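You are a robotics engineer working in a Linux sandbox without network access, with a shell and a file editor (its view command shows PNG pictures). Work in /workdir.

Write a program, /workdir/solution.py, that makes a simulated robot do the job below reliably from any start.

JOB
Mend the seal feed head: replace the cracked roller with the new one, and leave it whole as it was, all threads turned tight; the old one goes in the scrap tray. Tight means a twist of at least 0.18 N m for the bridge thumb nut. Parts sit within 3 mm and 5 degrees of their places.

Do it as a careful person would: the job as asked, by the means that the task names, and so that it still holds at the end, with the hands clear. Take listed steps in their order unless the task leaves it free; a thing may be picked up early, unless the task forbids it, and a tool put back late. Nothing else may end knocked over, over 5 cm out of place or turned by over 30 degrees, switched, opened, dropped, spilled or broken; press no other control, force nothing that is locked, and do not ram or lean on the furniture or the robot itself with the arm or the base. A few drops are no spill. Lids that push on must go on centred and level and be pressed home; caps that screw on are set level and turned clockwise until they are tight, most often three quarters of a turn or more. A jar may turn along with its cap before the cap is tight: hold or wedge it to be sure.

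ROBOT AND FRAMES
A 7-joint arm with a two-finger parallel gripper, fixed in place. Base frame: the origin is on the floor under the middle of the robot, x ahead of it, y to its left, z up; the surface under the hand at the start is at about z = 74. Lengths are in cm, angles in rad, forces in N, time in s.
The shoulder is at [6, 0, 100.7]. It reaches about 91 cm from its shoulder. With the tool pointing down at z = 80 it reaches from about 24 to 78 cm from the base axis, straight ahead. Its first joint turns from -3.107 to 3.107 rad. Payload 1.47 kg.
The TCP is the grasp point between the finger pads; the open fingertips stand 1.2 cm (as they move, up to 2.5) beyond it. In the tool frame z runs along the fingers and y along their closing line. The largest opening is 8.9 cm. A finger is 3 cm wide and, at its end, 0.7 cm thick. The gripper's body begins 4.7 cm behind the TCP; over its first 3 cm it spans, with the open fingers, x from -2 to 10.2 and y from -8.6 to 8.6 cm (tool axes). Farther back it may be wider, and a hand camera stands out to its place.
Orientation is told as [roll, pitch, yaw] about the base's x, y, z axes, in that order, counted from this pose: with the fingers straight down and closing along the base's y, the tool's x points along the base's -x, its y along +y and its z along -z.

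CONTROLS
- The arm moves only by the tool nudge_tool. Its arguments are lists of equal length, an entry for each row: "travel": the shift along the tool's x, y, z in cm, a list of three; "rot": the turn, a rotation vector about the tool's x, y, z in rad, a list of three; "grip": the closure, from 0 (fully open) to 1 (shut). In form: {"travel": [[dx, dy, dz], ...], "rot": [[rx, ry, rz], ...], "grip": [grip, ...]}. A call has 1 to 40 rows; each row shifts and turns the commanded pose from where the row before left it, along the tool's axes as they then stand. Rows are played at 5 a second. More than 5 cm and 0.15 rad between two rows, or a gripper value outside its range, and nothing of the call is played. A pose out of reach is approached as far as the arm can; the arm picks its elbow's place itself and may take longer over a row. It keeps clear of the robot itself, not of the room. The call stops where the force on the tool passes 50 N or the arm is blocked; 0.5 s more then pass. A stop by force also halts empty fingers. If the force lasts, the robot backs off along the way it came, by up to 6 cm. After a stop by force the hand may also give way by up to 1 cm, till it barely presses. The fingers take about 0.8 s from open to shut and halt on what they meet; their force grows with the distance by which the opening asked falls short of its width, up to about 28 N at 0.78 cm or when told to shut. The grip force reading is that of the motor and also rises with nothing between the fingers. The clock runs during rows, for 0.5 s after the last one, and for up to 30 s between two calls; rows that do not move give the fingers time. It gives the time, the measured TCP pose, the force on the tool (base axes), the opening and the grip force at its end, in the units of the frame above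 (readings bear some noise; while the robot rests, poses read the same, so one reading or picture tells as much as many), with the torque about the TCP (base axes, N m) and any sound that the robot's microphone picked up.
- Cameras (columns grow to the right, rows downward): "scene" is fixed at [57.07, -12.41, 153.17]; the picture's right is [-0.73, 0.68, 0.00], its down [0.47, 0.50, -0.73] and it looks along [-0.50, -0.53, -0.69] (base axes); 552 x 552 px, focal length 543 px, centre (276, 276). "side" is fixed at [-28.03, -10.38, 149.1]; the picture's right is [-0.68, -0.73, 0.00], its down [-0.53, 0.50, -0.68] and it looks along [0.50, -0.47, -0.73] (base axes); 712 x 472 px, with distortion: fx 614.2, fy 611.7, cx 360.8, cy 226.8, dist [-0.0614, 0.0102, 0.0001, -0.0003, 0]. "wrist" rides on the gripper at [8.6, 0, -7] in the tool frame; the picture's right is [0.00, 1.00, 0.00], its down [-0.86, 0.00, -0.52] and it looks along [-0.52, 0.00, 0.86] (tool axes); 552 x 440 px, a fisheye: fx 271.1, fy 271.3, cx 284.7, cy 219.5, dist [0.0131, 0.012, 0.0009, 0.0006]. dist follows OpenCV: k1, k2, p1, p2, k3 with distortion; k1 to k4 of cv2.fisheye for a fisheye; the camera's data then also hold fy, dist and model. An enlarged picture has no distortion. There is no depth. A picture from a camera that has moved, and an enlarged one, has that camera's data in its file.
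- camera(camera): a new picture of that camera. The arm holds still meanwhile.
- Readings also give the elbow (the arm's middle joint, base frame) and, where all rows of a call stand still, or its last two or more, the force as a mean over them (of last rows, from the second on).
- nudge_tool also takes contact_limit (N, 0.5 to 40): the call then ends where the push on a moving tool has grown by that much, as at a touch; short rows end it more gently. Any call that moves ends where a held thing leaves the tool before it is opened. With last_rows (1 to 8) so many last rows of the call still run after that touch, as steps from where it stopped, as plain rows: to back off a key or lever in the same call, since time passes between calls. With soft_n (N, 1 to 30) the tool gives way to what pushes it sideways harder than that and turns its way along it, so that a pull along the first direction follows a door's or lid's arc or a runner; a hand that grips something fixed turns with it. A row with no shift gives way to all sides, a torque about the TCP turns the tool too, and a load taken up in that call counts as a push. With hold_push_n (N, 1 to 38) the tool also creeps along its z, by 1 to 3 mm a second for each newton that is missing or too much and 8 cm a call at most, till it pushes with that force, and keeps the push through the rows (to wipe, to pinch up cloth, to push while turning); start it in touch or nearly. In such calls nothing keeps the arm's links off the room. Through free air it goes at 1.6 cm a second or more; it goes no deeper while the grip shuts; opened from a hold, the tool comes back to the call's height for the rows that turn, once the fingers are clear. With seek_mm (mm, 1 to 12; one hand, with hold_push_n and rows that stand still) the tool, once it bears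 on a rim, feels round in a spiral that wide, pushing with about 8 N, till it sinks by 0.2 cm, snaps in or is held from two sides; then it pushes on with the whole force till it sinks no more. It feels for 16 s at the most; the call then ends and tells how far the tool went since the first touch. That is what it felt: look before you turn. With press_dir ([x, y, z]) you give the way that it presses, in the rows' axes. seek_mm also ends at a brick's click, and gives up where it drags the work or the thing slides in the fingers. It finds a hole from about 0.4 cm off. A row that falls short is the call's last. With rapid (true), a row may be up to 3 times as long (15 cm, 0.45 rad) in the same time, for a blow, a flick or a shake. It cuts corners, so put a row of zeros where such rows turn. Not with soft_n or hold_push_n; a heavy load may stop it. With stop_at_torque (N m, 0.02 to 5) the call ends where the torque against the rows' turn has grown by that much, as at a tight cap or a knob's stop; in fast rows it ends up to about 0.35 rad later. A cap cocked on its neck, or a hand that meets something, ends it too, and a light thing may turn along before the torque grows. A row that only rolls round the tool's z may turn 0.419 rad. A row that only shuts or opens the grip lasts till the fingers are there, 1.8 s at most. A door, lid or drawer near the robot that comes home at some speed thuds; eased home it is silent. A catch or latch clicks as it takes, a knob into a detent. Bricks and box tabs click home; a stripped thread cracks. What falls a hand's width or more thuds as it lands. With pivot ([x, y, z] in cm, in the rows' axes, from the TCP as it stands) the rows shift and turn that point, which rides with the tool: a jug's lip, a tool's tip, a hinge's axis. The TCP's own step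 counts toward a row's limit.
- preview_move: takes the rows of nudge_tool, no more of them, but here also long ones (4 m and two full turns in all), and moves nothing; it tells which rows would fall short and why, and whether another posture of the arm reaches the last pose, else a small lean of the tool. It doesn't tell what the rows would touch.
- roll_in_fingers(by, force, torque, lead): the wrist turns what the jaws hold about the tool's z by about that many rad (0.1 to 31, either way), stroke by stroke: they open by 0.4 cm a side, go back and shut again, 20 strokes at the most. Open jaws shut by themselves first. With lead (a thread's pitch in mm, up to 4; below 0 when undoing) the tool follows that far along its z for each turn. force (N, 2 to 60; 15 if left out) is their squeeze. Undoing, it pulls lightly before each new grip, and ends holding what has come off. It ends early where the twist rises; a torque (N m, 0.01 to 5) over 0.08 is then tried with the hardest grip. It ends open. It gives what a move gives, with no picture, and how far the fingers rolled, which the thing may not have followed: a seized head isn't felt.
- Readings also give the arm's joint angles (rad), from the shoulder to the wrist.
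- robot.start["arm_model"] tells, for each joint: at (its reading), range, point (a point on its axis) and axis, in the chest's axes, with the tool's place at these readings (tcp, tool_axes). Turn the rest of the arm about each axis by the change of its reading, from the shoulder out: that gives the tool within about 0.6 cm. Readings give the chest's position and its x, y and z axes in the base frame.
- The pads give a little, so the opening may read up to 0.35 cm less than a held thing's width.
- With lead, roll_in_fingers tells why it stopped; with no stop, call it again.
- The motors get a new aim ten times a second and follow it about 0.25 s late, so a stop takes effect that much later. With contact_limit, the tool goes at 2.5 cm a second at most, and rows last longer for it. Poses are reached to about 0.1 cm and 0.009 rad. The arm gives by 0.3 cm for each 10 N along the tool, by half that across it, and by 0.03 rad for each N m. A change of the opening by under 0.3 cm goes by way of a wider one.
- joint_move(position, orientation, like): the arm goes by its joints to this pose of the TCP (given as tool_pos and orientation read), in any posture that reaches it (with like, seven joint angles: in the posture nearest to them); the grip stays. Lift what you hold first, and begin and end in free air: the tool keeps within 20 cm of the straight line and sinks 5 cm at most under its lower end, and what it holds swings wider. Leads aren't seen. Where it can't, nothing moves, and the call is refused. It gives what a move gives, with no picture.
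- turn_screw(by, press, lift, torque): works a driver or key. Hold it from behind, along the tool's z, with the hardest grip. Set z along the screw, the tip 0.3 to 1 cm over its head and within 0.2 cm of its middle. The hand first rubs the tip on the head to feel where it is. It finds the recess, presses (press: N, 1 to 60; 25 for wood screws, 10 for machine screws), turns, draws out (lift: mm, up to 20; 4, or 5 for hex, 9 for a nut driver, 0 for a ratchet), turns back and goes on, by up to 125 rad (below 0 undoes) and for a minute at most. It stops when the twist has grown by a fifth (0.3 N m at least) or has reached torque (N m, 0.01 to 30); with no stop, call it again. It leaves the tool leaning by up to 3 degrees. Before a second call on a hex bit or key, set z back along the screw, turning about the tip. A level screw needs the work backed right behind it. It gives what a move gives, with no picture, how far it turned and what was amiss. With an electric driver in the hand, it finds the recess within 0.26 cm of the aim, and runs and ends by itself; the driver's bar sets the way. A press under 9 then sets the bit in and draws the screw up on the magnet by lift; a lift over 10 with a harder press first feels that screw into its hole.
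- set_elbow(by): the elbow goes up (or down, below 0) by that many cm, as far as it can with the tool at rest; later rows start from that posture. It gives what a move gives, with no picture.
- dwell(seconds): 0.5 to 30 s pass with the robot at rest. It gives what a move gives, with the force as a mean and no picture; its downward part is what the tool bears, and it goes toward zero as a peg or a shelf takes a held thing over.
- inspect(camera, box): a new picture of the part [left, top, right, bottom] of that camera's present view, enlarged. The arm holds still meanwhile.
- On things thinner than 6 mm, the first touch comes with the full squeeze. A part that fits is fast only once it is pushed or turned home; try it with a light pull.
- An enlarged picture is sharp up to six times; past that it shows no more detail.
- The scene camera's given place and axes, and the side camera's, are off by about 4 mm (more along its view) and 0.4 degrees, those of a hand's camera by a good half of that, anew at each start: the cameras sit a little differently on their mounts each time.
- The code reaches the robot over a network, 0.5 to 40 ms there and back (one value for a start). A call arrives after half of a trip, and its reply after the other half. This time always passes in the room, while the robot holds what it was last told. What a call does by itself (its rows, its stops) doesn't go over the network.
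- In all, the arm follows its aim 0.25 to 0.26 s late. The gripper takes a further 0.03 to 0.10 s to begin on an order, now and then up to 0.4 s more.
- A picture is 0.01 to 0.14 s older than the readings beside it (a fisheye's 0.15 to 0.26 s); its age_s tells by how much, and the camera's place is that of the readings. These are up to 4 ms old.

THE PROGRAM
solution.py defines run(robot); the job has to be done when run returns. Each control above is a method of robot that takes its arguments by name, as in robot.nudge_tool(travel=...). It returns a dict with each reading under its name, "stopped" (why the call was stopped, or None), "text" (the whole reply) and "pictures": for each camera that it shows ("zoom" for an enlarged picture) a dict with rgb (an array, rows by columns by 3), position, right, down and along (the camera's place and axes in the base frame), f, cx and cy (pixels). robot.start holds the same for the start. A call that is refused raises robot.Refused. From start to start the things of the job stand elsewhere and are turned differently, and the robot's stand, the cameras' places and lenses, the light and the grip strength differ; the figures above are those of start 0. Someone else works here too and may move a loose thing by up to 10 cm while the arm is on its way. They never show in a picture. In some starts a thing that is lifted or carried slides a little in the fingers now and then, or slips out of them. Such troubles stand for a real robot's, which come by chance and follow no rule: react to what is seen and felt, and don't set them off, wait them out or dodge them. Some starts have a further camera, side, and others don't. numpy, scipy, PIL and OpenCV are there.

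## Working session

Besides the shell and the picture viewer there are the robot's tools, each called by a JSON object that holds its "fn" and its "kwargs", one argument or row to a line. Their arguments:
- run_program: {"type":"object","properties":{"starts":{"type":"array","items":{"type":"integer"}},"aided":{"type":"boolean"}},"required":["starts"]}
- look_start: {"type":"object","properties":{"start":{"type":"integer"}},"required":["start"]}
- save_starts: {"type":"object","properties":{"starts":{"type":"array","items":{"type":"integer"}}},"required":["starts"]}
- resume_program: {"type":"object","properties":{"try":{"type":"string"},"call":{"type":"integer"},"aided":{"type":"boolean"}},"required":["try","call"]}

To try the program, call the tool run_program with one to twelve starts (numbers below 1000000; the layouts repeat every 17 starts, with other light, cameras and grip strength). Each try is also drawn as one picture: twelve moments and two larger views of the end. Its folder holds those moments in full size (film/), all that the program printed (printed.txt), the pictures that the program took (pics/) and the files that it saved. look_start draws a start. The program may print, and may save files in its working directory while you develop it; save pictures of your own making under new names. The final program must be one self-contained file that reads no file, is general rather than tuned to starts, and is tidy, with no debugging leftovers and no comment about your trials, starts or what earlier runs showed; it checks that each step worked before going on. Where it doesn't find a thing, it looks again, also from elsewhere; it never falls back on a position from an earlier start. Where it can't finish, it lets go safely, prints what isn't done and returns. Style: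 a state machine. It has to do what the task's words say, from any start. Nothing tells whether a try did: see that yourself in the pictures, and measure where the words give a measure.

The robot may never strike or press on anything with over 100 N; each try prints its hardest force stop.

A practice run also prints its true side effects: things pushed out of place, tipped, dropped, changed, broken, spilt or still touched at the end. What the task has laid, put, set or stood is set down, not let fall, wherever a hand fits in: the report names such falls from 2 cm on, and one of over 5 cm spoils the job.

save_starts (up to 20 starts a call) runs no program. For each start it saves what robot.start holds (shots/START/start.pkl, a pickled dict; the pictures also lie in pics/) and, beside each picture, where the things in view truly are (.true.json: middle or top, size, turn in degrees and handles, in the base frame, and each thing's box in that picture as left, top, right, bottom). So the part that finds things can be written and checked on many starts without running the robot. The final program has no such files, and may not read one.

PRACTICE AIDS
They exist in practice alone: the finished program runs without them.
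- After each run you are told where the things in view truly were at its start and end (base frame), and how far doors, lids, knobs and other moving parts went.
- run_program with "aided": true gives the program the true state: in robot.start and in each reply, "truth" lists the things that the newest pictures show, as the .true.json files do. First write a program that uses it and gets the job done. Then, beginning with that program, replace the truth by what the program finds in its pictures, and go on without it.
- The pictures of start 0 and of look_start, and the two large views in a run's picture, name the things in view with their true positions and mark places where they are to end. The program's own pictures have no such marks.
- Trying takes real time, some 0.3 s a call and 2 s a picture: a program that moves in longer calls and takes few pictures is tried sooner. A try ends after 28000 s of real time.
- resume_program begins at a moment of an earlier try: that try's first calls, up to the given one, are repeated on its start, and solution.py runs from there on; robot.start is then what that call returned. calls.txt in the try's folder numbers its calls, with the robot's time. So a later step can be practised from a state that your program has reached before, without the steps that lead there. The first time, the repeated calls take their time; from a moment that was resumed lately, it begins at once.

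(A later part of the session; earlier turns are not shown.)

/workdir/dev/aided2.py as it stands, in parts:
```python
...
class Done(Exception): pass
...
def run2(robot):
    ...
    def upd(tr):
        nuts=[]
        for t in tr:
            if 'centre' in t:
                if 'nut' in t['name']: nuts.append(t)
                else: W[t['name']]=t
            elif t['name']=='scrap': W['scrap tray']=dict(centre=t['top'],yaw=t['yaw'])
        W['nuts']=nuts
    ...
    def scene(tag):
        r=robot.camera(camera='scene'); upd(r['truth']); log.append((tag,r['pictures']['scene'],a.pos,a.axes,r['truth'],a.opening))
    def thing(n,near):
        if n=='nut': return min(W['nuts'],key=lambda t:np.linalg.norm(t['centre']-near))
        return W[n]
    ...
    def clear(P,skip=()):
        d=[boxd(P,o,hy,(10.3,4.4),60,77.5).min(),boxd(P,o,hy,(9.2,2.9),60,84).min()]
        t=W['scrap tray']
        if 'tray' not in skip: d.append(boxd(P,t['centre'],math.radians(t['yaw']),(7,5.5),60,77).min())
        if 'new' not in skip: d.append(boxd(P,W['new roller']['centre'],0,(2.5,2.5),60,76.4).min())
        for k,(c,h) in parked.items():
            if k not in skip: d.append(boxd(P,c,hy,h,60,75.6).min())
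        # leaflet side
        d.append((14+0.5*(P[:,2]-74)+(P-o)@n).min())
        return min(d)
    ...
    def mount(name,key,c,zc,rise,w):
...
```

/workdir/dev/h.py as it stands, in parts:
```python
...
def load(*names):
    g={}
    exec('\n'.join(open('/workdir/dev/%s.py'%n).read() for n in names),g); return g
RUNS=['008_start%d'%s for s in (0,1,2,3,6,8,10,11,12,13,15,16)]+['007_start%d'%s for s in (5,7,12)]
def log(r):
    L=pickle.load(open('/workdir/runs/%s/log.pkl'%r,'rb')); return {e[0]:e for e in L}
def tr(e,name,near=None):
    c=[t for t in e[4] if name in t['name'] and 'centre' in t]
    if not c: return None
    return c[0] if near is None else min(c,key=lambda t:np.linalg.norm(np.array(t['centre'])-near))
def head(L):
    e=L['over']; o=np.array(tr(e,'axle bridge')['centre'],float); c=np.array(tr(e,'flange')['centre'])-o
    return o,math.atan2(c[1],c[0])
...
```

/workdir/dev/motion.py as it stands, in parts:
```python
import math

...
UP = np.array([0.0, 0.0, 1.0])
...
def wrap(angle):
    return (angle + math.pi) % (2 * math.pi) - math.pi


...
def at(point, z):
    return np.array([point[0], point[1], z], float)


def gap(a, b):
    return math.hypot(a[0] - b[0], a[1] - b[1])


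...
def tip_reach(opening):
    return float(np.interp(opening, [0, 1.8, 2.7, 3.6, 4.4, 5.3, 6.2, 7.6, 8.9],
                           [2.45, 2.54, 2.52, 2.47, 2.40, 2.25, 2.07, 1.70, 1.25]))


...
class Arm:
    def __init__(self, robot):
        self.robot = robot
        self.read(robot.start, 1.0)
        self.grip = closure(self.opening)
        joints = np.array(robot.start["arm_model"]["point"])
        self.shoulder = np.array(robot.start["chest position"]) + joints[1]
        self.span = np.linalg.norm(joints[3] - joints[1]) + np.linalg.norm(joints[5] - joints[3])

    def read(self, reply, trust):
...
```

View /tmp/a.png

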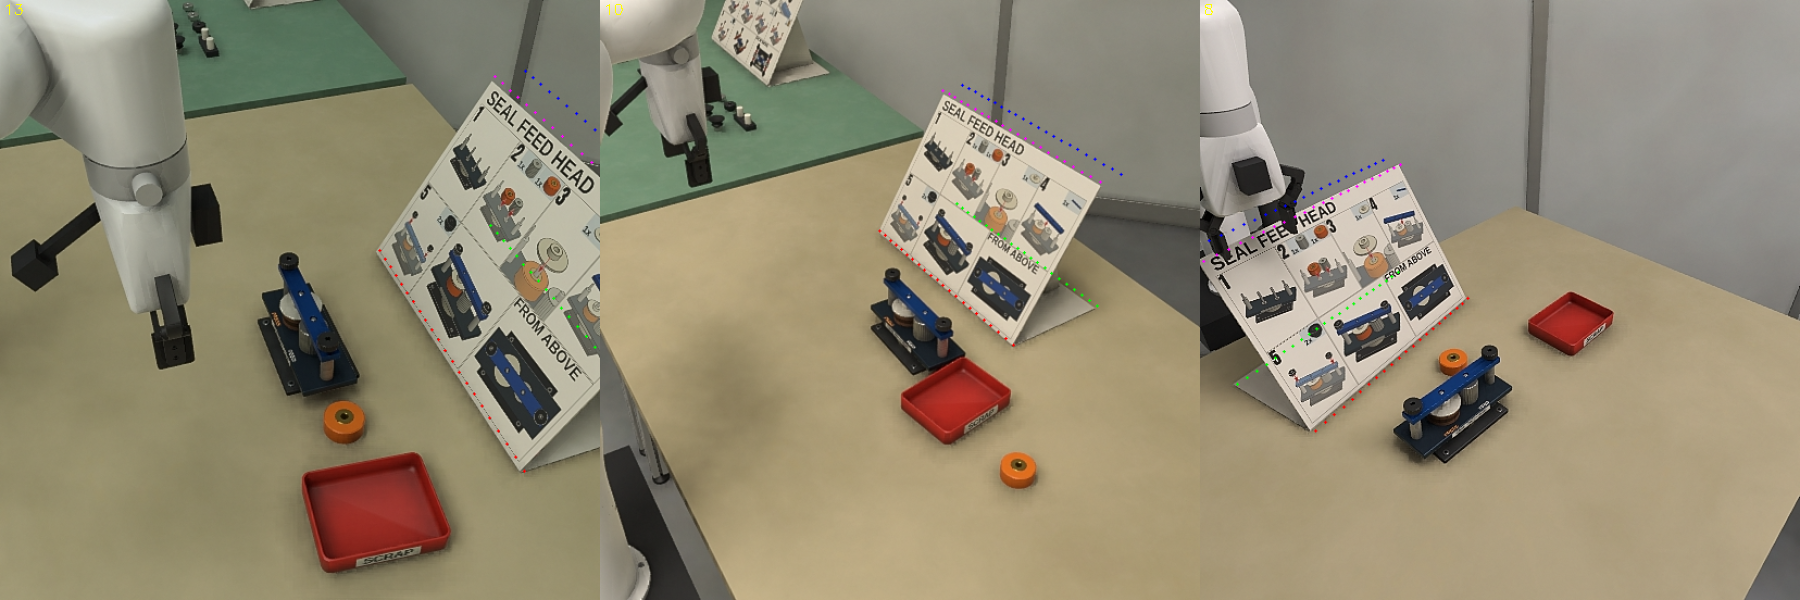

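```bash
cd /workdir; cat > dev/shapes.py <<'EOF'


# ---------------------------------------------------------------- poses and shapes

def grid(*axes):
    return np.stack(np.meshgrid(*axes, indexing="ij"), -1).reshape(-1, len(axes))


def unit(vectors):
    return vectors / (np.linalg.norm(vectors, axis=-1, keepdims=True) + 1e-9)


def turn(vector):
    return Rotation.from_rotvec(vector).as_matrix()


def angle_between(a, b):
    return math.acos(float(np.clip(a @ b, -1, 1)))


class Pose:
    """Place and axes of a rigid thing."""

    def __init__(self, place, axes=np.eye(3)):
        self.place, self.axes = np.array(place, float), np.array(axes, float)

    def __matmul__(self, other):
        return Pose(self.apply(other.place), self.axes @ other.axes)

    def inverse(self):
        return Pose(-self.axes.T @ self.place, self.axes.T)

    def apply(self, points):
        return self.place + np.asarray(points, float) @ self.axes.T

    def local(self, points):
        return (np.asarray(points, float) - self.place) @ self.axes

    def raised(self, by):
        return Pose(self.place + by * UP, self.axes)

    def moved(self, twist):
        return Pose(self.place + twist[:3], turn(twist[3:]) @ self.axes)

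    def variants(self, twists, points):
        """Where the points lie after each of many small moves (shift, turn) of this pose."""
        axes = turn(twists[:, 3:]) @ self.axes
        return (self.place + twists[:, :3])[:, None] + points @ axes.transpose(0, 2, 1)

    @property
    def yaw(self):
        return math.atan2(self.axes[1, 0], self.axes[0, 0])


def level(place, yaw=0.0):
    return Pose(place, turn(yaw * UP))


def circle(radius, z, x=0.0, count=36):
    """Points of a level circle, with their tangents."""
    angles = np.arange(count) * 2 * math.pi / count
    spokes = np.stack([np.cos(angles), np.sin(angles), np.zeros(count)], 1)
    return np.stack([radius * spokes + [x, 0, z], np.cross(UP, spokes)])


def segment(start, end, spacing):
    """Points of a straight edge, with their tangents."""
    span = np.array(end, float) - start
    count = max(2, round(np.linalg.norm(span) / spacing))
    return np.stack([start + np.outer((np.arange(count) + 0.5) / count, span), np.tile(unit(span), (count, 1))])


class Drum:
    def __init__(self, radius, low, high, x=0.0):
        self.radius, self.half = radius, (high - low) / 2
        self.middle = np.array([x, 0, (low + high) / 2])
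        self.rims = np.concatenate([circle(radius, low, x), circle(radius, high, x)], 1)
        self.skin = self.rims[0, ::2]

    def excess(self, points):
        offset = points - self.middle
        return np.stack([np.hypot(offset[..., 0], offset[..., 1]) - self.radius,
                         np.abs(offset[..., 2]) - self.half], -1)

    def edges(self, eye):
        side = self.radius * unit(np.cross(UP, eye - self.middle))
        ends = [self.middle + sign * side for sign in (-1, 1)]
        return [self.rims] + [segment(end - self.half * UP, end + self.half * UP, 0.2) for end in ends]


class Block:
    def __init__(self, low, high):
        self.middle, self.half = np.add(low, high) / 2, np.abs(np.subtract(high, low)) / 2
        corners = self.middle + self.half * grid([-1, 1], [-1, 1], [-1, 1])
        self.sides = [(corners[i], corners[i + bit]) for bit in (1, 2, 4) for i in range(8) if not i & bit]
        self.skin = np.vstack([corners] + [segment(a, b, 2.0)[0] for a, b in self.sides])

    def excess(self, points):
        return np.abs(points - self.middle) - self.half

    def edges(self, eye):
        return [segment(a, b, min(0.45, np.linalg.norm(b - a) / 6)) for a, b in self.sides]


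class Shape:
    """A union of drums and blocks, with circles marked on its faces."""

    def __init__(self, pieces, marks=()):
        self.pieces, self.marks = pieces, list(marks)
        self.skin = np.vstack([piece.skin for piece in pieces])
        self.radius = np.linalg.norm(self.skin, axis=1).max()

    def distance(self, points):
        """Signed distance of points, given in the shape's own frame."""
        nearest = np.inf
        for piece in self.pieces:
            excess = piece.excess(points)
            nearest = np.minimum(nearest, np.linalg.norm(np.maximum(excess, 0), axis=-1)
                                 + np.minimum(excess.max(-1), 0))
        return nearest

    def edges(self, pose, view, screens=()):
        """Edge points and tangents that the view shows; screens are (shape, pose) pairs that may hide them."""
        eye = pose.local(view.origin)
        edges = np.concatenate(self.marks + [edge for piece in self.pieces for edge in piece.edges(eye)], 1)
        sight = edges[0][:, None] + unit(eye - edges[0])[:, None] * np.arange(0.08, 7, 0.12)[:, None]
        clear = self.distance(sight).min(1) > -0.012
        for shape, place in screens:
            clear &= shape.distance(place.local(pose.apply(sight))).min(1) > 0
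        return edges[:, clear & view.shows(pose.apply(edges[0]))]


def both_faces(radius, z, x=0.0):
    return [circle(radius, z, x), circle(radius, -z, x)]


def hand_shape(opening):
    """Fingers, their links, the gripper's body and the camera, in the tool frame."""
    tip, half = tip_reach(opening), opening / 2
    pieces = [Block((-2.3, -4.6, -14), (2.3, 4.6, -4.7)), Block((7, -1.8, -9.5), (11.7, 1.8, -5.6)),
              Block((-8, -2.5, -17), (7, 2.5, -9.5))]
    for side in (-1, 1):
        pieces += [Block((-1.5, side * half, tip - 1.6), (1.5, side * (half + 0.75), tip)),
                   Block((-1.5, side * half, tip - 4.4), (1.5, side * (half + 1.6), tip - 1.6)),
                   Block((-1.8, side * (half + 0.6), -8), (1.8, side * (half + 4.1), tip - 4.4))]
    return Shape(pieces)


# Things in their own frames. Parts count z from their middle, the rest from the table.
AXLE_X, STUD_X = 2.5, 7.8
PLATE_TOP, BRIDGE_TOP, AXLE_TOP, STUD_TOP = 3.2, 8.3, 8.2, 9.5
ROLLER = Shape([Drum(2.49, -1.03, 1.03), Drum(2.34, -1.2, 1.2)], both_faces(0.46, 1.19) + both_faces(1.14, 1.2))
FLANGE = Shape([Drum(2.79, -0.6, -0.32), Drum(1.06, -0.34, 0.6)], both_faces(0.46, 0.6))
NUT = Shape([Drum(1.28, -0.2, 0.79), Drum(0.75, -0.8, -0.18)], both_faces(0.38, 0.8))
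BRIDGE = Shape([Block((-9, -1.2, -0.5), (9, 1.2, 0.5))],
               [mark for side in (-1, 1)
                for mark in both_faces(0.48, 0.5, side * AXLE_X) + both_faces(0.4, 0.5, side * STUD_X)])
HOLE = Shape([Drum(0.48, -0.01, 0)])
FITTINGS = Shape([Drum(1.8, 3.2, 7.1, -AXLE_X)]
                 + [piece for side in (-1, 1)
                    for piece in (Drum(0.85, 3.2, 7.3, side * STUD_X), Drum(0.3, 7.3, STUD_TOP, side * STUD_X),
                                  Drum(0.33, 3.2, AXLE_TOP, side * AXLE_X))])
HEAD = Shape([Block((-7, -5, 0), (7, 5, 0.9)), Block((-9.4, -3.55, 2.4), (9.4, 3.55, PLATE_TOP))] + FITTINGS.pieces)
TRAY_FLOOR = 0.4
TRAY = Shape([Block((-6.8, -5.3, 0), (6.8, 5.3, TRAY_FLOOR))]
             + [wall for side in (-1, 1) for wall in (Block((side * 6.6, -5.5, 0), (side * 7, 5.5, 3)),
                                                      Block((-7, side * 5.1, 0), (7, side * 5.5, 3)))])
LEAFLET_LEAN = math.radians(62)
LEAFLET = Shape([Block((-21, 0, -0.3), (21, 29.8, 0))])
LEAFLET_STAND = Shape([Block((-21, 0, -9), (21, 29.8, 0))])
EOF
cat > dev/view.py <<'EOF'


# ---------------------------------------------------------------- pictures

TABLE, WHITE, BLACK, NAVY, BLUE, ORANGE, BROWN, RED = range(1, 9)
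SLIDES = np.eye(6)[:2]
SHIFTS = np.eye(6)[:3]


class View:
    """A picture with its camera; `trim` (shift, turn) corrects the camera's seat on its mount."""

    def __init__(self, picture, trim=np.zeros(6), table_hue=None):
        self.picture, self.table_hue = picture, table_hue
        frame = np.column_stack([picture[name] for name in ("right", "down", "along")])
        self.origin = np.array(picture["position"], float) + frame @ trim[:3]
        self.frame = frame @ turn(trim[3:])
        self.focal = np.array([picture["f"], picture.get("fy") or picture["f"]], float)
        self.centre = np.array([picture["cx"], picture["cy"]], float) - 0.5
        self.size = np.array(picture["rgb"].shape[1::-1])
        self.fisheye = picture.get("model") == "fisheye"
        k = np.zeros(5) if picture.get("dist") is None else picture["dist"]
        self.lens = [k[3], k[2], k[1], k[0], 1] if self.fisheye else [k[4], k[1], k[0], 1]
        self.blurred = {}

    def pixels(self, points):
        local = (np.asarray(points, float) - self.origin) @ self.frame
        flat, depth = local[..., :2], local[..., 2:]
        radius = np.linalg.norm(flat, axis=-1, keepdims=True) + 1e-9
        spread = np.arctan2(radius, depth) if self.fisheye else radius / np.maximum(depth, 1e-3)
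        bent = spread * np.polyval(self.lens, np.minimum(spread ** 2, 2.0))
        return np.clip(self.centre + self.focal * flat / radius * bent, -3000, 3000)

    def shows(self, points):
        pixels = self.pixels(points)
        return ((pixels > 2) & (pixels < self.size - 3)).all(-1)

    def scale(self, point):
        """Pixels per cm near a point."""
        return self.focal[0] / np.linalg.norm(point - self.origin)

    def sample(self, image, points, outside=0.0):
        pixels = self.pixels(points).astype(np.float32)
        count = pixels.size // 2
        sheet = np.resize(pixels, (count // 1000 + 1, 1000, 2))
        values = cv2.remap(np.asarray(image, np.float32), sheet, None, cv2.INTER_LINEAR, borderValue=(outside,) * 3)
        return values.reshape(sheet.size // 2, -1)[:count].reshape(pixels.shape[:-1] + image.shape[2:])

    def contrast(self, points, tangents, width):
        """Strength, from 0 to 1, of the picture's edges along model edges."""
        blur = round(max(0.7 * width * self.scale(points.reshape(-1, 3).mean(0)), 0.7) * 4) / 4
        if blur not in self.blurred:
            self.blurred[blur] = cv2.GaussianBlur(np.log(self.picture["rgb"].astype(np.float32) + 25), (0, 0), blur)
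        across = width * unit(np.cross(tangents, points - self.origin))
        sides = [self.sample(self.blurred[blur], points + sign * across, np.nan) for sign in (-1, 1)]
        step = np.nan_to_num(np.linalg.norm(sides[0] - sides[1], axis=-1))
        return step / (step + 0.25)

    def silhouette(self, shape, pose, shrink=1):
        mask = np.zeros(tuple(self.size[::-1] // shrink), np.uint8)
        for piece in shape.pieces:
            pixels = (self.pixels(pose.apply(piece.skin)) + 0.5) / shrink - 0.5
            cv2.fillConvexPoly(mask, cv2.convexHull(np.round(pixels * 8).astype(np.int32)), 1, shift=3)
        return mask

    @cached_property
    def hues(self):
        """Per pixel: log of red over green, log of blue over green, log of green."""
        image = np.log(cv2.GaussianBlur(self.picture["rgb"].astype(np.float32), (0, 0), 0.8) + 8)
        return np.stack([image[..., 0] - image[..., 1], image[..., 2] - image[..., 1], image[..., 1]], -1)

    def common_hue(self, guess=None):
        """The hue that most bright pixels share, near the guess if there is one."""
        hues = self.hues[self.size[1] // 4::3, ::3].reshape(-1, 3)
        hues = hues[hues[:, 2] > math.log(60), :2]
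        if guess is None:
            tinted = hues[np.abs(hues).max(1) > 0.13]
            guess = np.median(tinted if len(tinted) > len(hues) / 5 else hues, 0)
        for window in (0.09, 0.06, 0.05):
            near = hues[np.abs(hues - guess).max(1) < window]
            guess = np.median(near, 0) if len(near) > len(hues) / 20 else guess
        return guess

    @cached_property
    def labels(self):
        red, blue, light = np.moveaxis(self.hues, -1, 0)
        offset = self.hues[..., :2] - self.table_hue
        table = (np.abs(offset[..., 0]) < 0.075) & (np.abs(offset[..., 1]) < 0.07)
        light = light - (np.median(light[table]) if table.mean() > 0.03 else math.log(160))
        grey = (np.abs(red) < 0.14) & (blue > -0.2) & (blue < 0.16)
        return np.select(
            [table & (light > -0.8),
             (red < -0.5) & (blue > 0.4),
             (red > 0.36) & (blue < -0.52),
             (red > 0.68) & (blue > -0.4),
             (red > 0.2) & (blue < -0.2) & (light < -0.4),
             (red < -0.14) & (blue > 0.08),
             grey & (light > -0.5),
             grey],
            [TABLE, BLUE, ORANGE, RED, BROWN, NAVY, WHITE, BLACK], 0)

    def mask(self, colour):
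        """Pixels of a colour; for rollers with the brass bush that they enclose."""
        mask = (self.labels == colour).astype(np.uint8)
        if colour in (ORANGE, BROWN):
            mask = cv2.morphologyEx(mask, cv2.MORPH_OPEN, np.ones((3, 3), np.uint8))
            outlines = cv2.findContours(mask, cv2.RETR_EXTERNAL, cv2.CHAIN_APPROX_SIMPLE)[0]
            cv2.drawContours(mask, outlines, -1, 1, cv2.FILLED)
        return mask

    def evidence(self, colour):
        """Per pixel, how much it speaks for (1) or against (-1) a thing of this colour lying there."""
        against = np.where(np.isin(self.labels, (TABLE, NAVY, RED)), -1.0, -0.3)
        return np.where(self.mask(colour), 1.0, against).astype(np.float32)


def climb(score, twist, moves, step):
    """Follows the score uphill, in steps along the allowed moves and their pairs."""
    steps = grid(*[[0, -1, 1]] * len(moves))
    around = step * steps[np.abs(steps).sum(1) <= 2] @ moves
    for _ in range(15):
        scores = score(twist + around)
        if scores.argmax() == 0:
            break
        twist = twist + around[scores.argmax()]
    return twist, scores.max()


def fit_edges(views, shape, pose, moves, reach, screens=()):
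    """The pose near the given one whose edges match the pictures best, and how well (0 to 1)."""
    edges = [shape.edges(pose, view, screens) for view in views]
    total = sum(edge.shape[1] for edge in edges)
    if total < 20:
        return pose, 0.0

    def scorer(width):
        def score(twists):
            match = np.zeros(len(twists))
            for view, (points, tangents) in zip(views, edges):
                if len(points):
                    match += view.contrast(pose.variants(twists, points), tangents @ pose.axes.T, width).sum(1)
            return match / total
        return score

    count = min(math.ceil(reach / 0.12), int(2500 ** (1 / len(moves)) / 2))
    twists = grid(*[np.linspace(-reach, reach, 2 * count + 1)] * len(moves)) @ moves
    results = []
    for twist in twists[np.argsort(-scorer(max(0.09, 0.6 * reach / count))(twists))[:4]]:
        for width, step in ((0.08, 0.06), (0.045, 0.03), (0.03, 0.012)):
            twist, score = climb(scorer(width), twist, moves, step)
        results.append((score, twist))
    score, twist = max(results, key=lambda result: result[0])
    return pose.moved(twist), score


def fit_region(views, shape, colour, poses, moves, keep=4):
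    """Of these poses, the few that cover the colour best once nudged; each with its cover (-1 to 1)."""
    shrink = [max(1, int(view.scale(poses[0].place) / 12)) for view in views]
    evidence = [cv2.resize(view.evidence(colour), tuple(view.size // by), interpolation=cv2.INTER_AREA)
                for view, by in zip(views, shrink)]

    def tally(pose):
        masks = [view.silhouette(shape, pose, by).view(bool) for view, by in zip(views, shrink)]
        return sum(image[mask].sum() for image, mask in zip(evidence, masks)), sum(mask.sum() for mask in masks)

    results = []
    for pose in sorted(poses, key=lambda pose: -tally(pose)[0])[:keep]:
        twist = np.zeros(6)
        for step in (0.6, 0.25, 0.1):
            twist, _ = climb(lambda twists: np.array([tally(pose.moved(t))[0] for t in twists]), twist, moves, step)
        covered, area = tally(pose.moved(twist))
        results.append((covered, pose.moved(twist), covered / max(area, 1)))
    return [result[1:] for result in sorted(results, key=lambda result: -result[0])]


def slides_and_yaw(length):
    return np.vstack([SLIDES, np.eye(6)[5] / length])


def plan_points(centre, reach, z, cell):
    ticks = np.arange(-reach, reach, cell)
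    return (at(centre, z) + grid(ticks, ticks, [0.0])).reshape(len(ticks), len(ticks), 3)


def patches(view, mask, centre, reach, z, least):
    """Patches of a mask, as they lie on the level z: (pose along the patch, length, area), largest first."""
    points = plan_points(centre, reach, z, 0.3)
    seen = (view.sample(mask, points) > 0.5).astype(np.uint8)
    count, numbers, stats, _ = cv2.connectedComponentsWithStats(
        cv2.morphologyEx(seen, cv2.MORPH_CLOSE, np.ones((3, 3), np.uint8)))
    found = []
    for number in range(1, count):
        area = stats[number, cv2.CC_STAT_AREA] * 0.09
        if area >= least:
            cells = points[numbers == number]
            spread, axes = np.linalg.eigh(np.cov(cells[:, :2].T))
            found.append((level(cells.mean(0), math.atan2(axes[1, 1], axes[0, 1])), math.sqrt(12 * spread[1]), area))
    return sorted(found, key=lambda patch: -patch[2])


def round_spots(view, mask, centre, reach, z, radius):
    """Places on the level z where the mask fills a disc but not the ring around it: (strength, place)."""
    points = plan_points(centre, reach, z, 0.3)
    span = np.hypot(*np.mgrid[-16:17, -16:17]) * 0.3
    disc, ring = span < 0.9 * radius, (span > radius + 0.8) & (span < radius + 2)
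    strength = cv2.filter2D(view.sample(mask, points), -1, disc / disc.sum() - 1.5 * ring / ring.sum())
    peaks = (strength > 0.3) & (strength == cv2.dilate(strength, np.ones((13, 13), np.uint8)))
    return list(zip(strength[peaks], points[peaks]))


def find_heads(view, centre, table):
    """Where a blue bar of the bridge's length lies over the table and not on paper: (strength, pose)."""
    found = []
    for pose, length, area in patches(view, view.mask(BLUE), centre, 90, table + BRIDGE_TOP - 0.3, 12):
        around = level(at(pose.place, table), pose.yaw).apply(circle(1, 0)[0] * [14, 10, 1])
        bare = view.sample(view.mask(TABLE), around).mean()
        found.append((bare - max(abs(length - 15.5) - 2.5, 0) / 5 - max(area - 70, 0) / 50, pose))
    return [(strength, pose) for strength, pose in found if strength > 0.25]


def find_leaflet(views, head):
    """The leaflet's pose (foot at its origin, y up the sheet) from its foot, outline and print."""
    lean = turn([LEAFLET_LEAN, 0, 0])
    along = np.linspace(-19, 19, 10)
    front, margin = grid(along, [-1.8], [0.0]), grid(along, [1.2], [0.0]) @ lean.T
    sheet = grid(along[1:-1:2], [6.0, 13.0, 20.0], [0.0]) @ lean.T
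    beyond = grid([-24.0, 24.0], [0.0], [0.0])
    yaw, side, back = grid(np.arange(0, 2 * math.pi, 0.07), np.arange(-27, 28, 3.0), np.arange(6, 36, 1.2)).T
    twists = np.zeros((len(yaw), 6))
    twists[:, 0], twists[:, 1] = side * np.cos(yaw) - back * np.sin(yaw), side * np.sin(yaw) + back * np.cos(yaw)
    twists[:, 5] = yaw
    origin, maps = Pose(head.place), []
    for view in views:
        blur = 2.5 * view.scale(head.place)
        white = view.mask(WHITE).astype(np.float32)
        ink = (np.abs(cv2.Laplacian(view.hues[..., 2], cv2.CV_32F)) > 0.06).astype(np.float32)
        printed = np.minimum(cv2.GaussianBlur(ink, (0, 0), blur), cv2.GaussianBlur(white, (0, 0), blur))
        maps.append([cv2.blur(image, (3, 3)) for image in
                     (view.mask(TABLE).astype(np.float32), white, np.minimum(4 * printed, 1))])

    def score(twists):
        total = 0
        for view, (bare, white, printed) in zip(views, maps):
            def seen(image, points):
                return view.sample(image, origin.variants(twists, points))
            total = (total + (seen(bare, front) * seen(white, margin)).mean(1) + seen(printed, sheet).mean(1)
                     - seen(bare, sheet).mean(1) - 0.3 * seen(white, beyond).mean(1))
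        return total / len(views)

    twist = twists[score(twists).argmax()]
    for step in (1.0, 0.4):
        twist, strength = climb(score, twist, slides_and_yaw(20), step)
    return origin.moved(twist) @ Pose([0, 0, 0], lean) if strength > 0.35 else None
EOF
sed -i 's/^import math$/import math\nfrom functools import cached_property/' dev/motion.py
cat > /tmp/t.py <<'EOF'
import sys,json; sys.path.insert(0,'/workdir/dev')
from h import *
globals().update(load('motion','shapes','view'))
PAL=np.array([[128,0,128],[190,170,120],[255,255,255],[0,0,0],[0,90,90],[0,0,255],[255,140,0],[110,60,20],[255,0,0]],np.uint8)
ims=[]
for r,tags in (('008_start0',['scene3','over','flange_near','nut0_near','flange_wide']),('008_start3',['scene3','over2z','old_on','nut0_wide','new_done']),('007_start12',['scene3','over','flange_near','tray_after','nut_done']),('007_start7',['scene3','drop','drop_near','drop_scene','flange_on'])):
    L=log(r); h=View(L['scene1'][1]).common_hue(); hw=View(L['over'][1]).common_hue(h); print(h,hw)
    for t in tags:
        if t in L: ims.append((t,PAL[View(L[t][1],table_hue=h if 'scene' in t else hw).labels]))
sheet(ims,5,380)
EOF
python3 /tmp/t.py
```

```text
[ 0.056 -0.212] [ 0.095 -0.237]
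[ 0.043 -0.229] [ 0.036 -0.228]
[ 0.049 -0.202] [ 0.003 -0.166]
[ 0.053 -0.23 ] [ 0.042 -0.206]
```

View /tmp/a.png

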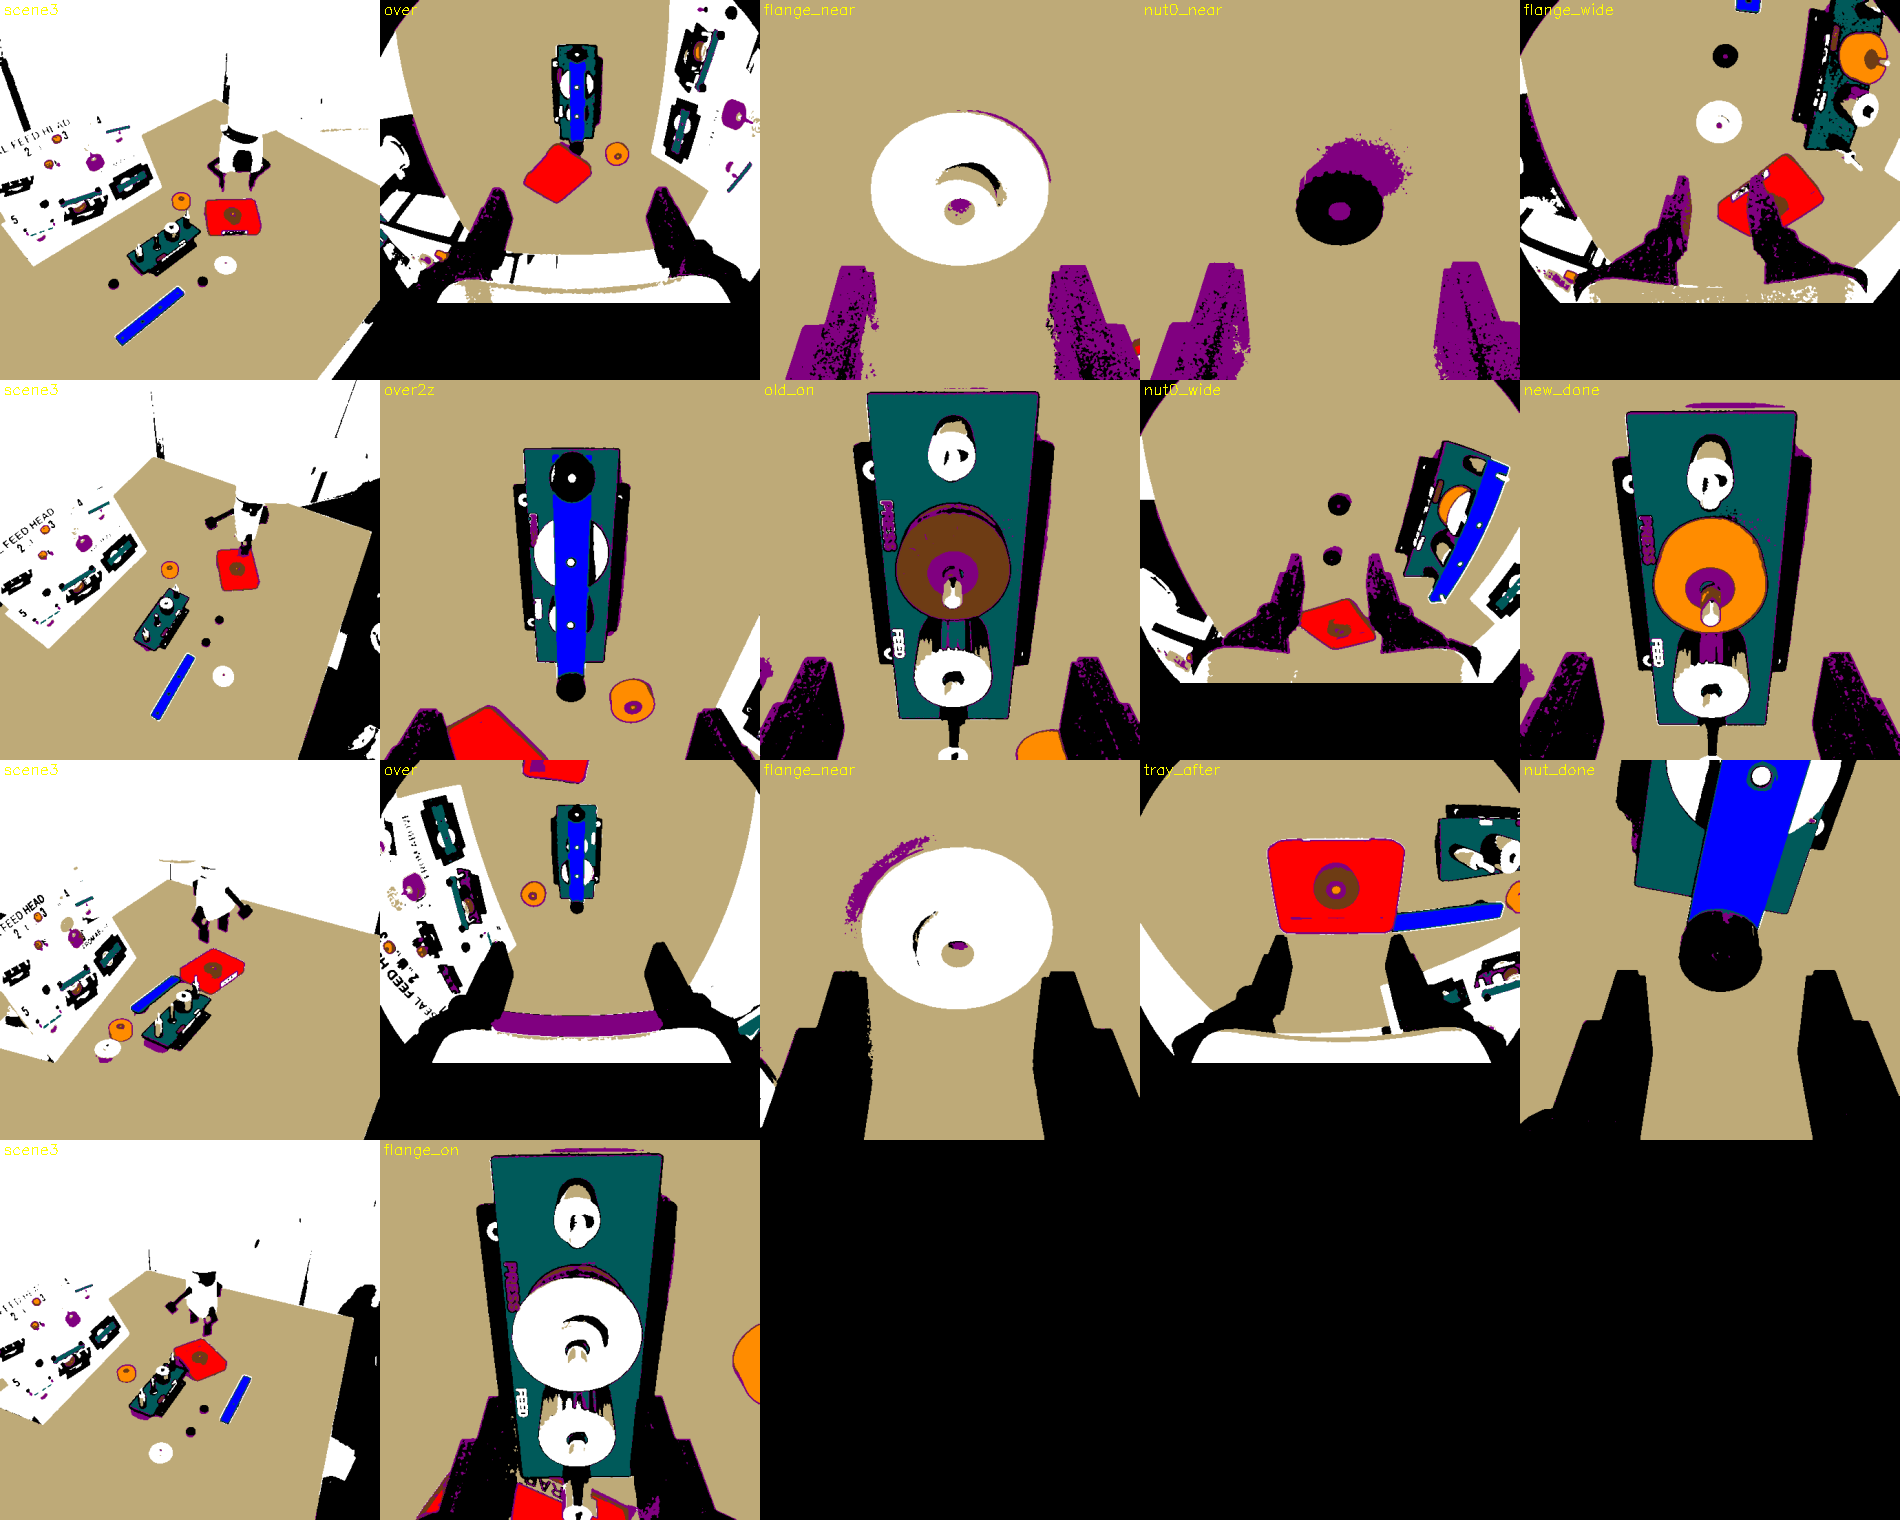

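```bash
cd /workdir; python3 - <<'EOF'
s=open('dev/view.py').read()
s=s.replace("""        red, blue, light = np.moveaxis(self.hues, -1, 0)
        offset""","""        cast = np.clip(self.table_hue - [0.05, -0.215], -0.07, 0.07)
        red, blue, light = np.moveaxis(self.hues - [*cast, 0], -1, 0)
        offset""")
open('dev/view.py','w').write(s)
EOF
cat > /tmp/t.py <<'EOF'
import sys,json; sys.path.insert(0,'/workdir/dev')
from h import *
globals().update(load('motion','shapes','view'))
T=pickle.load(open('/workdir/dev/trims.pkl','rb'))
for s in range(17):
    st=pickle.load(open(f'shots/{s}/start.pkl','rb')); th=json.load(open(glob.glob(f'shots/{s}/pics/*scene.true.json')[0]))['things']; e=[0,0,0,0,th]
    o=np.array(tr(e,'axle bridge')['centre']); yaw=math.radians(tr(e,'axle bridge')['yaw'])
    out=[s]; h=None; t0=time.time()
    for cam in ('scene','side'):
        if cam not in st['pictures']: continue
        v=View(st['pictures'][cam]); v.table_hue=h=v.common_hue(h)
        out.append([(round(float(a),2),round(gap(p.place,o),1),round(math.degrees(wrap(2*(p.yaw-yaw))/2))) for a,p in find_heads(v,[6,0],74)])
        sp=sorted(round_spots(v,v.mask(ORANGE),o,45,75.5,2.5),key=lambda x:-x[0])
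        out.append([(round(float(a),2),round(gap(p,tr(e,'new roller')['centre']),1)) for a,p in sp])
        pt=patches(v,v.mask(RED),o,55,75.5,30)
        if pt:
            t=tr(e,'scrap tray'); p,c=fit_region([v],TRAY,RED,[level(at(pt[0][0].place,74),y) for y in np.arange(0,3.1,0.26)],slides_and_yaw(8),2)[0]
            out.append(('tray',round(float(c),2),round(gap(p.place,t['centre']),1),round(math.degrees(wrap(2*(p.yaw-math.radians(t['yaw'])))/2))))
    print(*out,round(time.time()-t0,1))
for r in RUNS:
    L=log(r); o,y=head(L); t=[t for e in L.values() for t in e[4] if t['name']=='leaflet'][0]; P=level(at(t['centre'],74),math.radians(t['yaw']))@Pose([0,-9.65,0])
    h=View(L['scene1'][1]).common_hue(); hw=View(L['over'][1]).common_hue(h); vs=[View(L['scene1'][1],table_hue=h),View(L['over'][1],table_hue=hw)]; out=[]; t0=time.time()
    for V in (vs,vs[:1],vs[1:]):
        p=find_leaflet(V,level(at(o,74),y)); out.append(None if p is None else (P.local(p.place)[:2].round(1).tolist(),round(math.degrees(wrap(p.yaw-P.yaw)))))
    print(r,out,round(time.time()-t0,1))
EOF
python3 /tmp/t.py
```

```text
0 [(0.86, 0.8, 1)] [(0.99, 1.2)] ('tray', 0.78, 1.2, -2) [(0.8, 0.4, -2)] [(0.98, 0.4)] ('tray', 0.87, 0.4, 0) 1.7
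1 [(0.94, 1.0, 0)] [(1.0, 0.9)] ('tray', 0.87, 1.0, 0) [(0.72, 1.7, 0)] [(1.0, 0.4)] ('tray', 0.8, 0.8, -1) 1.6Traceback (most recent call last):
  File "/tmp/t.py", line 18, in <module>
    out.append(('tray',round(float(c),2),round(gap(p.place,t['centre']),1),round(math.degrees(wrap(2*(p.yaw-math.radians(t['yaw'])))/2))))
                                                           ~^^^^^^^^^^
TypeError: 'NoneType' object is not subscriptable
```

```bash
cd /workdir; sed -i "s/t=tr(e,'scrap tray'); p,c/t=[dict(centre=t['top'],yaw=t['yaw']) for t in th if t['name']=='scrap'][0]; p,c/" /tmp/t.py; python3 /tmp/t.py | tail -n +3
```

```text
2 [(0.75, 0.8, -1)] [(0.97, 0.4)] ('tray', 0.87, 0.5, 0) [(0.89, 0.5, 1)] [(1.0, 0.4)] ('tray', 0.73, 0.3, 1) 1.7
3 [(0.97, 1.4, 1)] [(1.0, 0.5)] ('tray', 0.83, 0.8, -1) [(0.89, 1.7, 1)] [(0.67, 0.7)] ('tray', 0.77, 0.9, -7) 1.7
4 [(0.64, 0.9, 1)] [(0.74, 1.3)] ('tray', 0.78, 1.4, 0) [(0.58, 1.8, -1)] [(0.93, 0.4)] ('tray', 0.87, 0.6, -3) 1.5
5 [(0.8, 0.8, 1)] [(1.0, 0.6)] ('tray', 0.8, 0.2, 1) [(0.59, 1.5, 0)] [(0.99, 0.6)] 0.9
6 [(0.84, 0.7, 2)] [(0.79, 1.4)] ('tray', 0.76, 0.8, 5) [(0.89, 1.4, 1)] [(0.84, 0.1)] ('tray', 0.69, 1.1, 2) 1.5
7 [(0.69, 1.0, 1)] [(0.97, 0.9)] ('tray', 0.72, 0.5, 0) [(0.66, 0.7, -2)] [(0.94, 0.4)] ('tray', 0.85, 0.4, -1) 1.6
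8 [(0.89, 0.3, 1)] [(0.98, 0.4)] ('tray', 0.75, 0.3, 2) [(0.79, 0.6, 0)] [(1.0, 0.5)] ('tray', 0.83, 0.2, 0) 1.7
9 [(0.68, 0.9, 0)] [(0.89, 1.2)] ('tray', 0.76, 1.5, -2) [(0.57, 2.0, 0)] [(0.96, 0.6), (0.35, 54.9), (0.35, 55.1), (0.35, 55.3), (0.35, 55.5)] ('tray', 0.79, 1.1, -2) 1.7
10 [(0.68, 0.8, 0)] [(1.0, 0.6)] ('tray', 0.75, 0.5, 2) [(0.7, 0.8, 1)] [(0.89, 0.9)] ('tray', 0.63, 0.7, 1) 1.8
11 [(0.88, 1.2, 1)] [(1.0, 1.4)] ('tray', 0.84, 1.8, -1) [(0.47, 1.1, -1)] [(1.0, 0.4), (1.0, 0.5)] ('tray', 0.55, 0.4, -1) 1.7
12 [(0.83, 0.6, 1)] [(0.91, 0.6)] ('tray', 0.62, 1.1, 0) [(0.75, 0.3, -1)] [(0.89, 0.7)] ('tray', 0.79, 0.3, 0) 1.6
13 [(0.75, 1.1, 0)] [(1.0, 0.9)] ('tray', 0.8, 0.7, 0) [(0.86, 0.3, 1)] [(0.72, 0.2)] ('tray', 0.81, 0.3, -1) 1.8
14 [(0.86, 0.2, 1)] [(0.97, 0.8)] ('tray', 0.8, 0.4, 0) [(0.86, 0.6, 0)] [(1.0, 0.6)] ('tray', 0.76, 0.5, -1) 1.6
15 [(0.67, 2.7, -1)] [(0.86, 2.4)] ('tray', 0.71, 1.1, 1) [(0.82, 1.4, 1)] [(0.98, 0.2)] ('tray', 0.84, 0.1, -1) 1.8
16 [(0.83, 0.9, 0)] [(1.0, 1.0)] ('tray', 0.75, 0.6, 0) [(0.69, 0.9, -1)] [(0.98, 0.6)] ('tray', 0.79, 0.2, 1) 1.8
008_start0 [([5.3, 1.0], 0), ([0.3, 1.0], 0), ([5.9, -0.2], 0)] 3.3
008_start1 [([1.0, -0.4], 0), ([0.8, 0.2], -1), ([2.7, 0.1], 2)] 2.9
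008_start2 [([1.4, -0.2], 0), ([-2.6, 0.2], -1), ([2.0, 0.3], 2)] 2.9
008_start3 [([-0.9, 0.1], -2), ([-3.4, 0.7], -3), ([2.2, -0.1], 1)] 3.1
008_start6 [([6.2, 1.1], 3), ([1.2, 1.0], 3), ([6.2, -0.1], 2)] 3.0
008_start8 [([-2.0, -0.5], -1), ([-0.8, 1.5], -1), ([-2.8, 0.2], -2)] 2.8
008_start10 [([9.0, -0.1], 3), ([-1.0, 0.4], 1), ([9.0, 0.5], 5)] 2.9
008_start11 [([2.7, 0.6], 0), ([2.5, 0.6], 0), ([1.3, 0.3], 2)] 3.2
008_start12 [([0.4, 1.0], 0), ([-0.8, 1.4], 0), ([0.4, -0.2], -1)] 2.9
008_start13 [([-0.1, 0.2], 2), ([-0.1, 0.2], 2), ([-0.1, 0.6], -1)] 3.0
008_start15 [([-1.1, -0.5], 0), ([2.1, -2.3], 2), ([2.6, 0.2], 2)] 2.9
008_start16 [([1.4, -0.0], 1), ([1.8, -0.1], 2), ([5.4, -0.2], 1)] 3.0
007_start5 [([1.4, 0.3], 0), ([-2.3, 0.5], 0), ([1.4, 0.3], 0)] 3.3
007_start7 [([1.2, -0.5], 1), ([0.8, -0.5], 1), ([1.5, -0.5], 1)] 2.9
007_start12 [([-1.8, 0.4], 0), ([1.3, 2.0], 0), ([0.7, -0.7], 0)] 2.8
```

```bash
cd /workdir; python3 - <<'EOF'
s=open('dev/view.py').read()
i=s.index("def find_leaflet")
s=s[:i]+'''def find_leaflet(views, head):
    """The leaflet's pose (middle of its foot, y up the sheet) from its foot, its corners and its print."""
    lean = turn([LEAFLET_LEAN, 0, 0])
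    along = np.linspace(-19.5, 19.5, 10)
    front, margin = grid(along, [-1.8], [0.0]), grid(along, [1.2], [0.0]) @ lean.T
    beside = grid([-25, -22.5, 22.5, 25], [1.2], [0.0]) @ lean.T
    sheet = grid(along[1:-1:2], [6.0, 13.0, 20.0], [0.0]) @ lean.T
    yaw, side, back = grid(np.arange(0, 2 * math.pi, 0.07), np.arange(-27, 28, 3.0), np.arange(6, 36, 1.2)).T
    twists = np.zeros((len(yaw), 6))
    twists[:, 0], twists[:, 1] = side * np.cos(yaw) - back * np.sin(yaw), side * np.sin(yaw) + back * np.cos(yaw)
    twists[:, 5] = yaw
    origin, maps = Pose(head.place), []
    for view in views:
        blur = 2.5 * view.scale(head.place)
        bare, white = (cv2.blur(view.mask(colour).astype(np.float32), (3, 3)) for colour in (TABLE, WHITE))
        ink = (np.abs(cv2.Laplacian(view.hues[..., 2], cv2.CV_32F)) > 0.06).astype(np.float32)
        printed = np.minimum(cv2.GaussianBlur(ink, (0, 0), blur), cv2.GaussianBlur(white, (0, 0), blur))
        maps.append((bare, white, np.minimum(4 * printed, 1) - bare))

    def score(twists):
        total = 0
        for view, (bare, white, printed) in zip(views, maps):
            def seen(image, points, outside):
                return view.sample(image, origin.variants(twists, points), outside).mean(1)
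            total += (seen(bare, front, 0.8) + 1.5 * seen(white - bare, margin, 0.7)
                      + 0.7 * seen(bare, beside, 0.8) + seen(printed, sheet, 0.3))
        return total / len(views)

    twist = twists[score(twists).argmax()]
    for step in (1.5, 0.5):
        twist, strength = climb(score, twist, slides_and_yaw(20), step)
    return origin.moved(twist) @ Pose([0, 0, 0], lean) if strength > 2.75 else None
'''
open('dev/view.py','w').write(s)
t=open('/tmp/t.py').read()
t=t.replace("for s in range(17):","for s in []:")
open('/tmp/t.py','w').write(t)
EOF
sed -i 's/if strength > 2.75 else None/if print(round(strength,2),end=" ") or strength > 2.75 else None/' dev/view.py; python3 /tmp/t.py; sed -i 's/if print(round(strength,2),end=" ") or /if /' dev/view.py
```

```text
3.95 4.2 3.9 008_start0 [([0.3, 1.0], 0), ([0.3, 1.5], 0), ([2.0, 0.8], 3)] 2.6
3.95 3.85 4.06 008_start1 [([0.6, -0.3], 0), ([0.8, 0.2], -1), ([1.2, -0.0], 0)] 2.4
4.17 4.2 4.19 008_start2 [([-0.7, 0.6], -1), ([-0.6, 0.5], 1), ([1.4, 0.2], 0)] 2.5
4.01 4.1 3.97 008_start3 [([-0.4, 0.6], -4), ([-0.4, 0.6], -4), ([0.7, -0.3], -1)] 2.4
3.9 4.19 3.7 008_start6 [([-0.3, -0.0], 1), ([-0.0, -0.1], 1), ([2.0, 0.4], 4)] 2.6
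4.05 4.2 3.96 008_start8 [([-1.9, 0.0], -2), ([-0.7, 0.8], -2), ([-2.4, 0.1], -2)] 2.5
3.96 4.2 3.72 008_start10 [([0.6, -0.2], 0), ([0.5, -0.2], -1), ([1.1, -0.2], 3)] 2.5
3.62 3.89 3.51 008_start11 [([1.1, 0.8], 0), ([2.1, 0.6], 0), ([1.1, 0.8], 2)] 2.4
4.17 4.2 4.16 008_start12 [([-0.7, 0.7], -1), ([-0.1, 1.1], -1), ([0.4, -0.2], -1)] 2.5
4.09 4.2 3.98 008_start13 [([-0.6, -0.3], 0), ([-0.1, 0.2], 2), ([-0.6, 0.2], -3)] 2.6
4.02 4.2 4.11 008_start15 [([1.3, -0.3], 1), ([0.6, -1.4], 2), ([-0.1, 0.6], -2)] 2.8
3.79 4.14 3.79 008_start16 [([1.4, 0.3], 1), ([-0.2, -0.7], -3), ([2.3, 0.9], 4)] 2.5
4.06 4.13 4.11 007_start5 [([0.4, 0.5], -1), ([0.4, -0.7], 0), ([0.9, 0.3], 0)] 2.5
4.07 4.2 3.94 007_start7 [([0.8, -0.5], 1), ([0.3, -0.9], 0), ([1.3, -0.5], 1)] 2.3
4.17 4.2 4.16 007_start12 [([-0.7, 0.7], -1), ([-0.1, 1.1], -1), ([0.9, -0.3], 0)] 2.4
```

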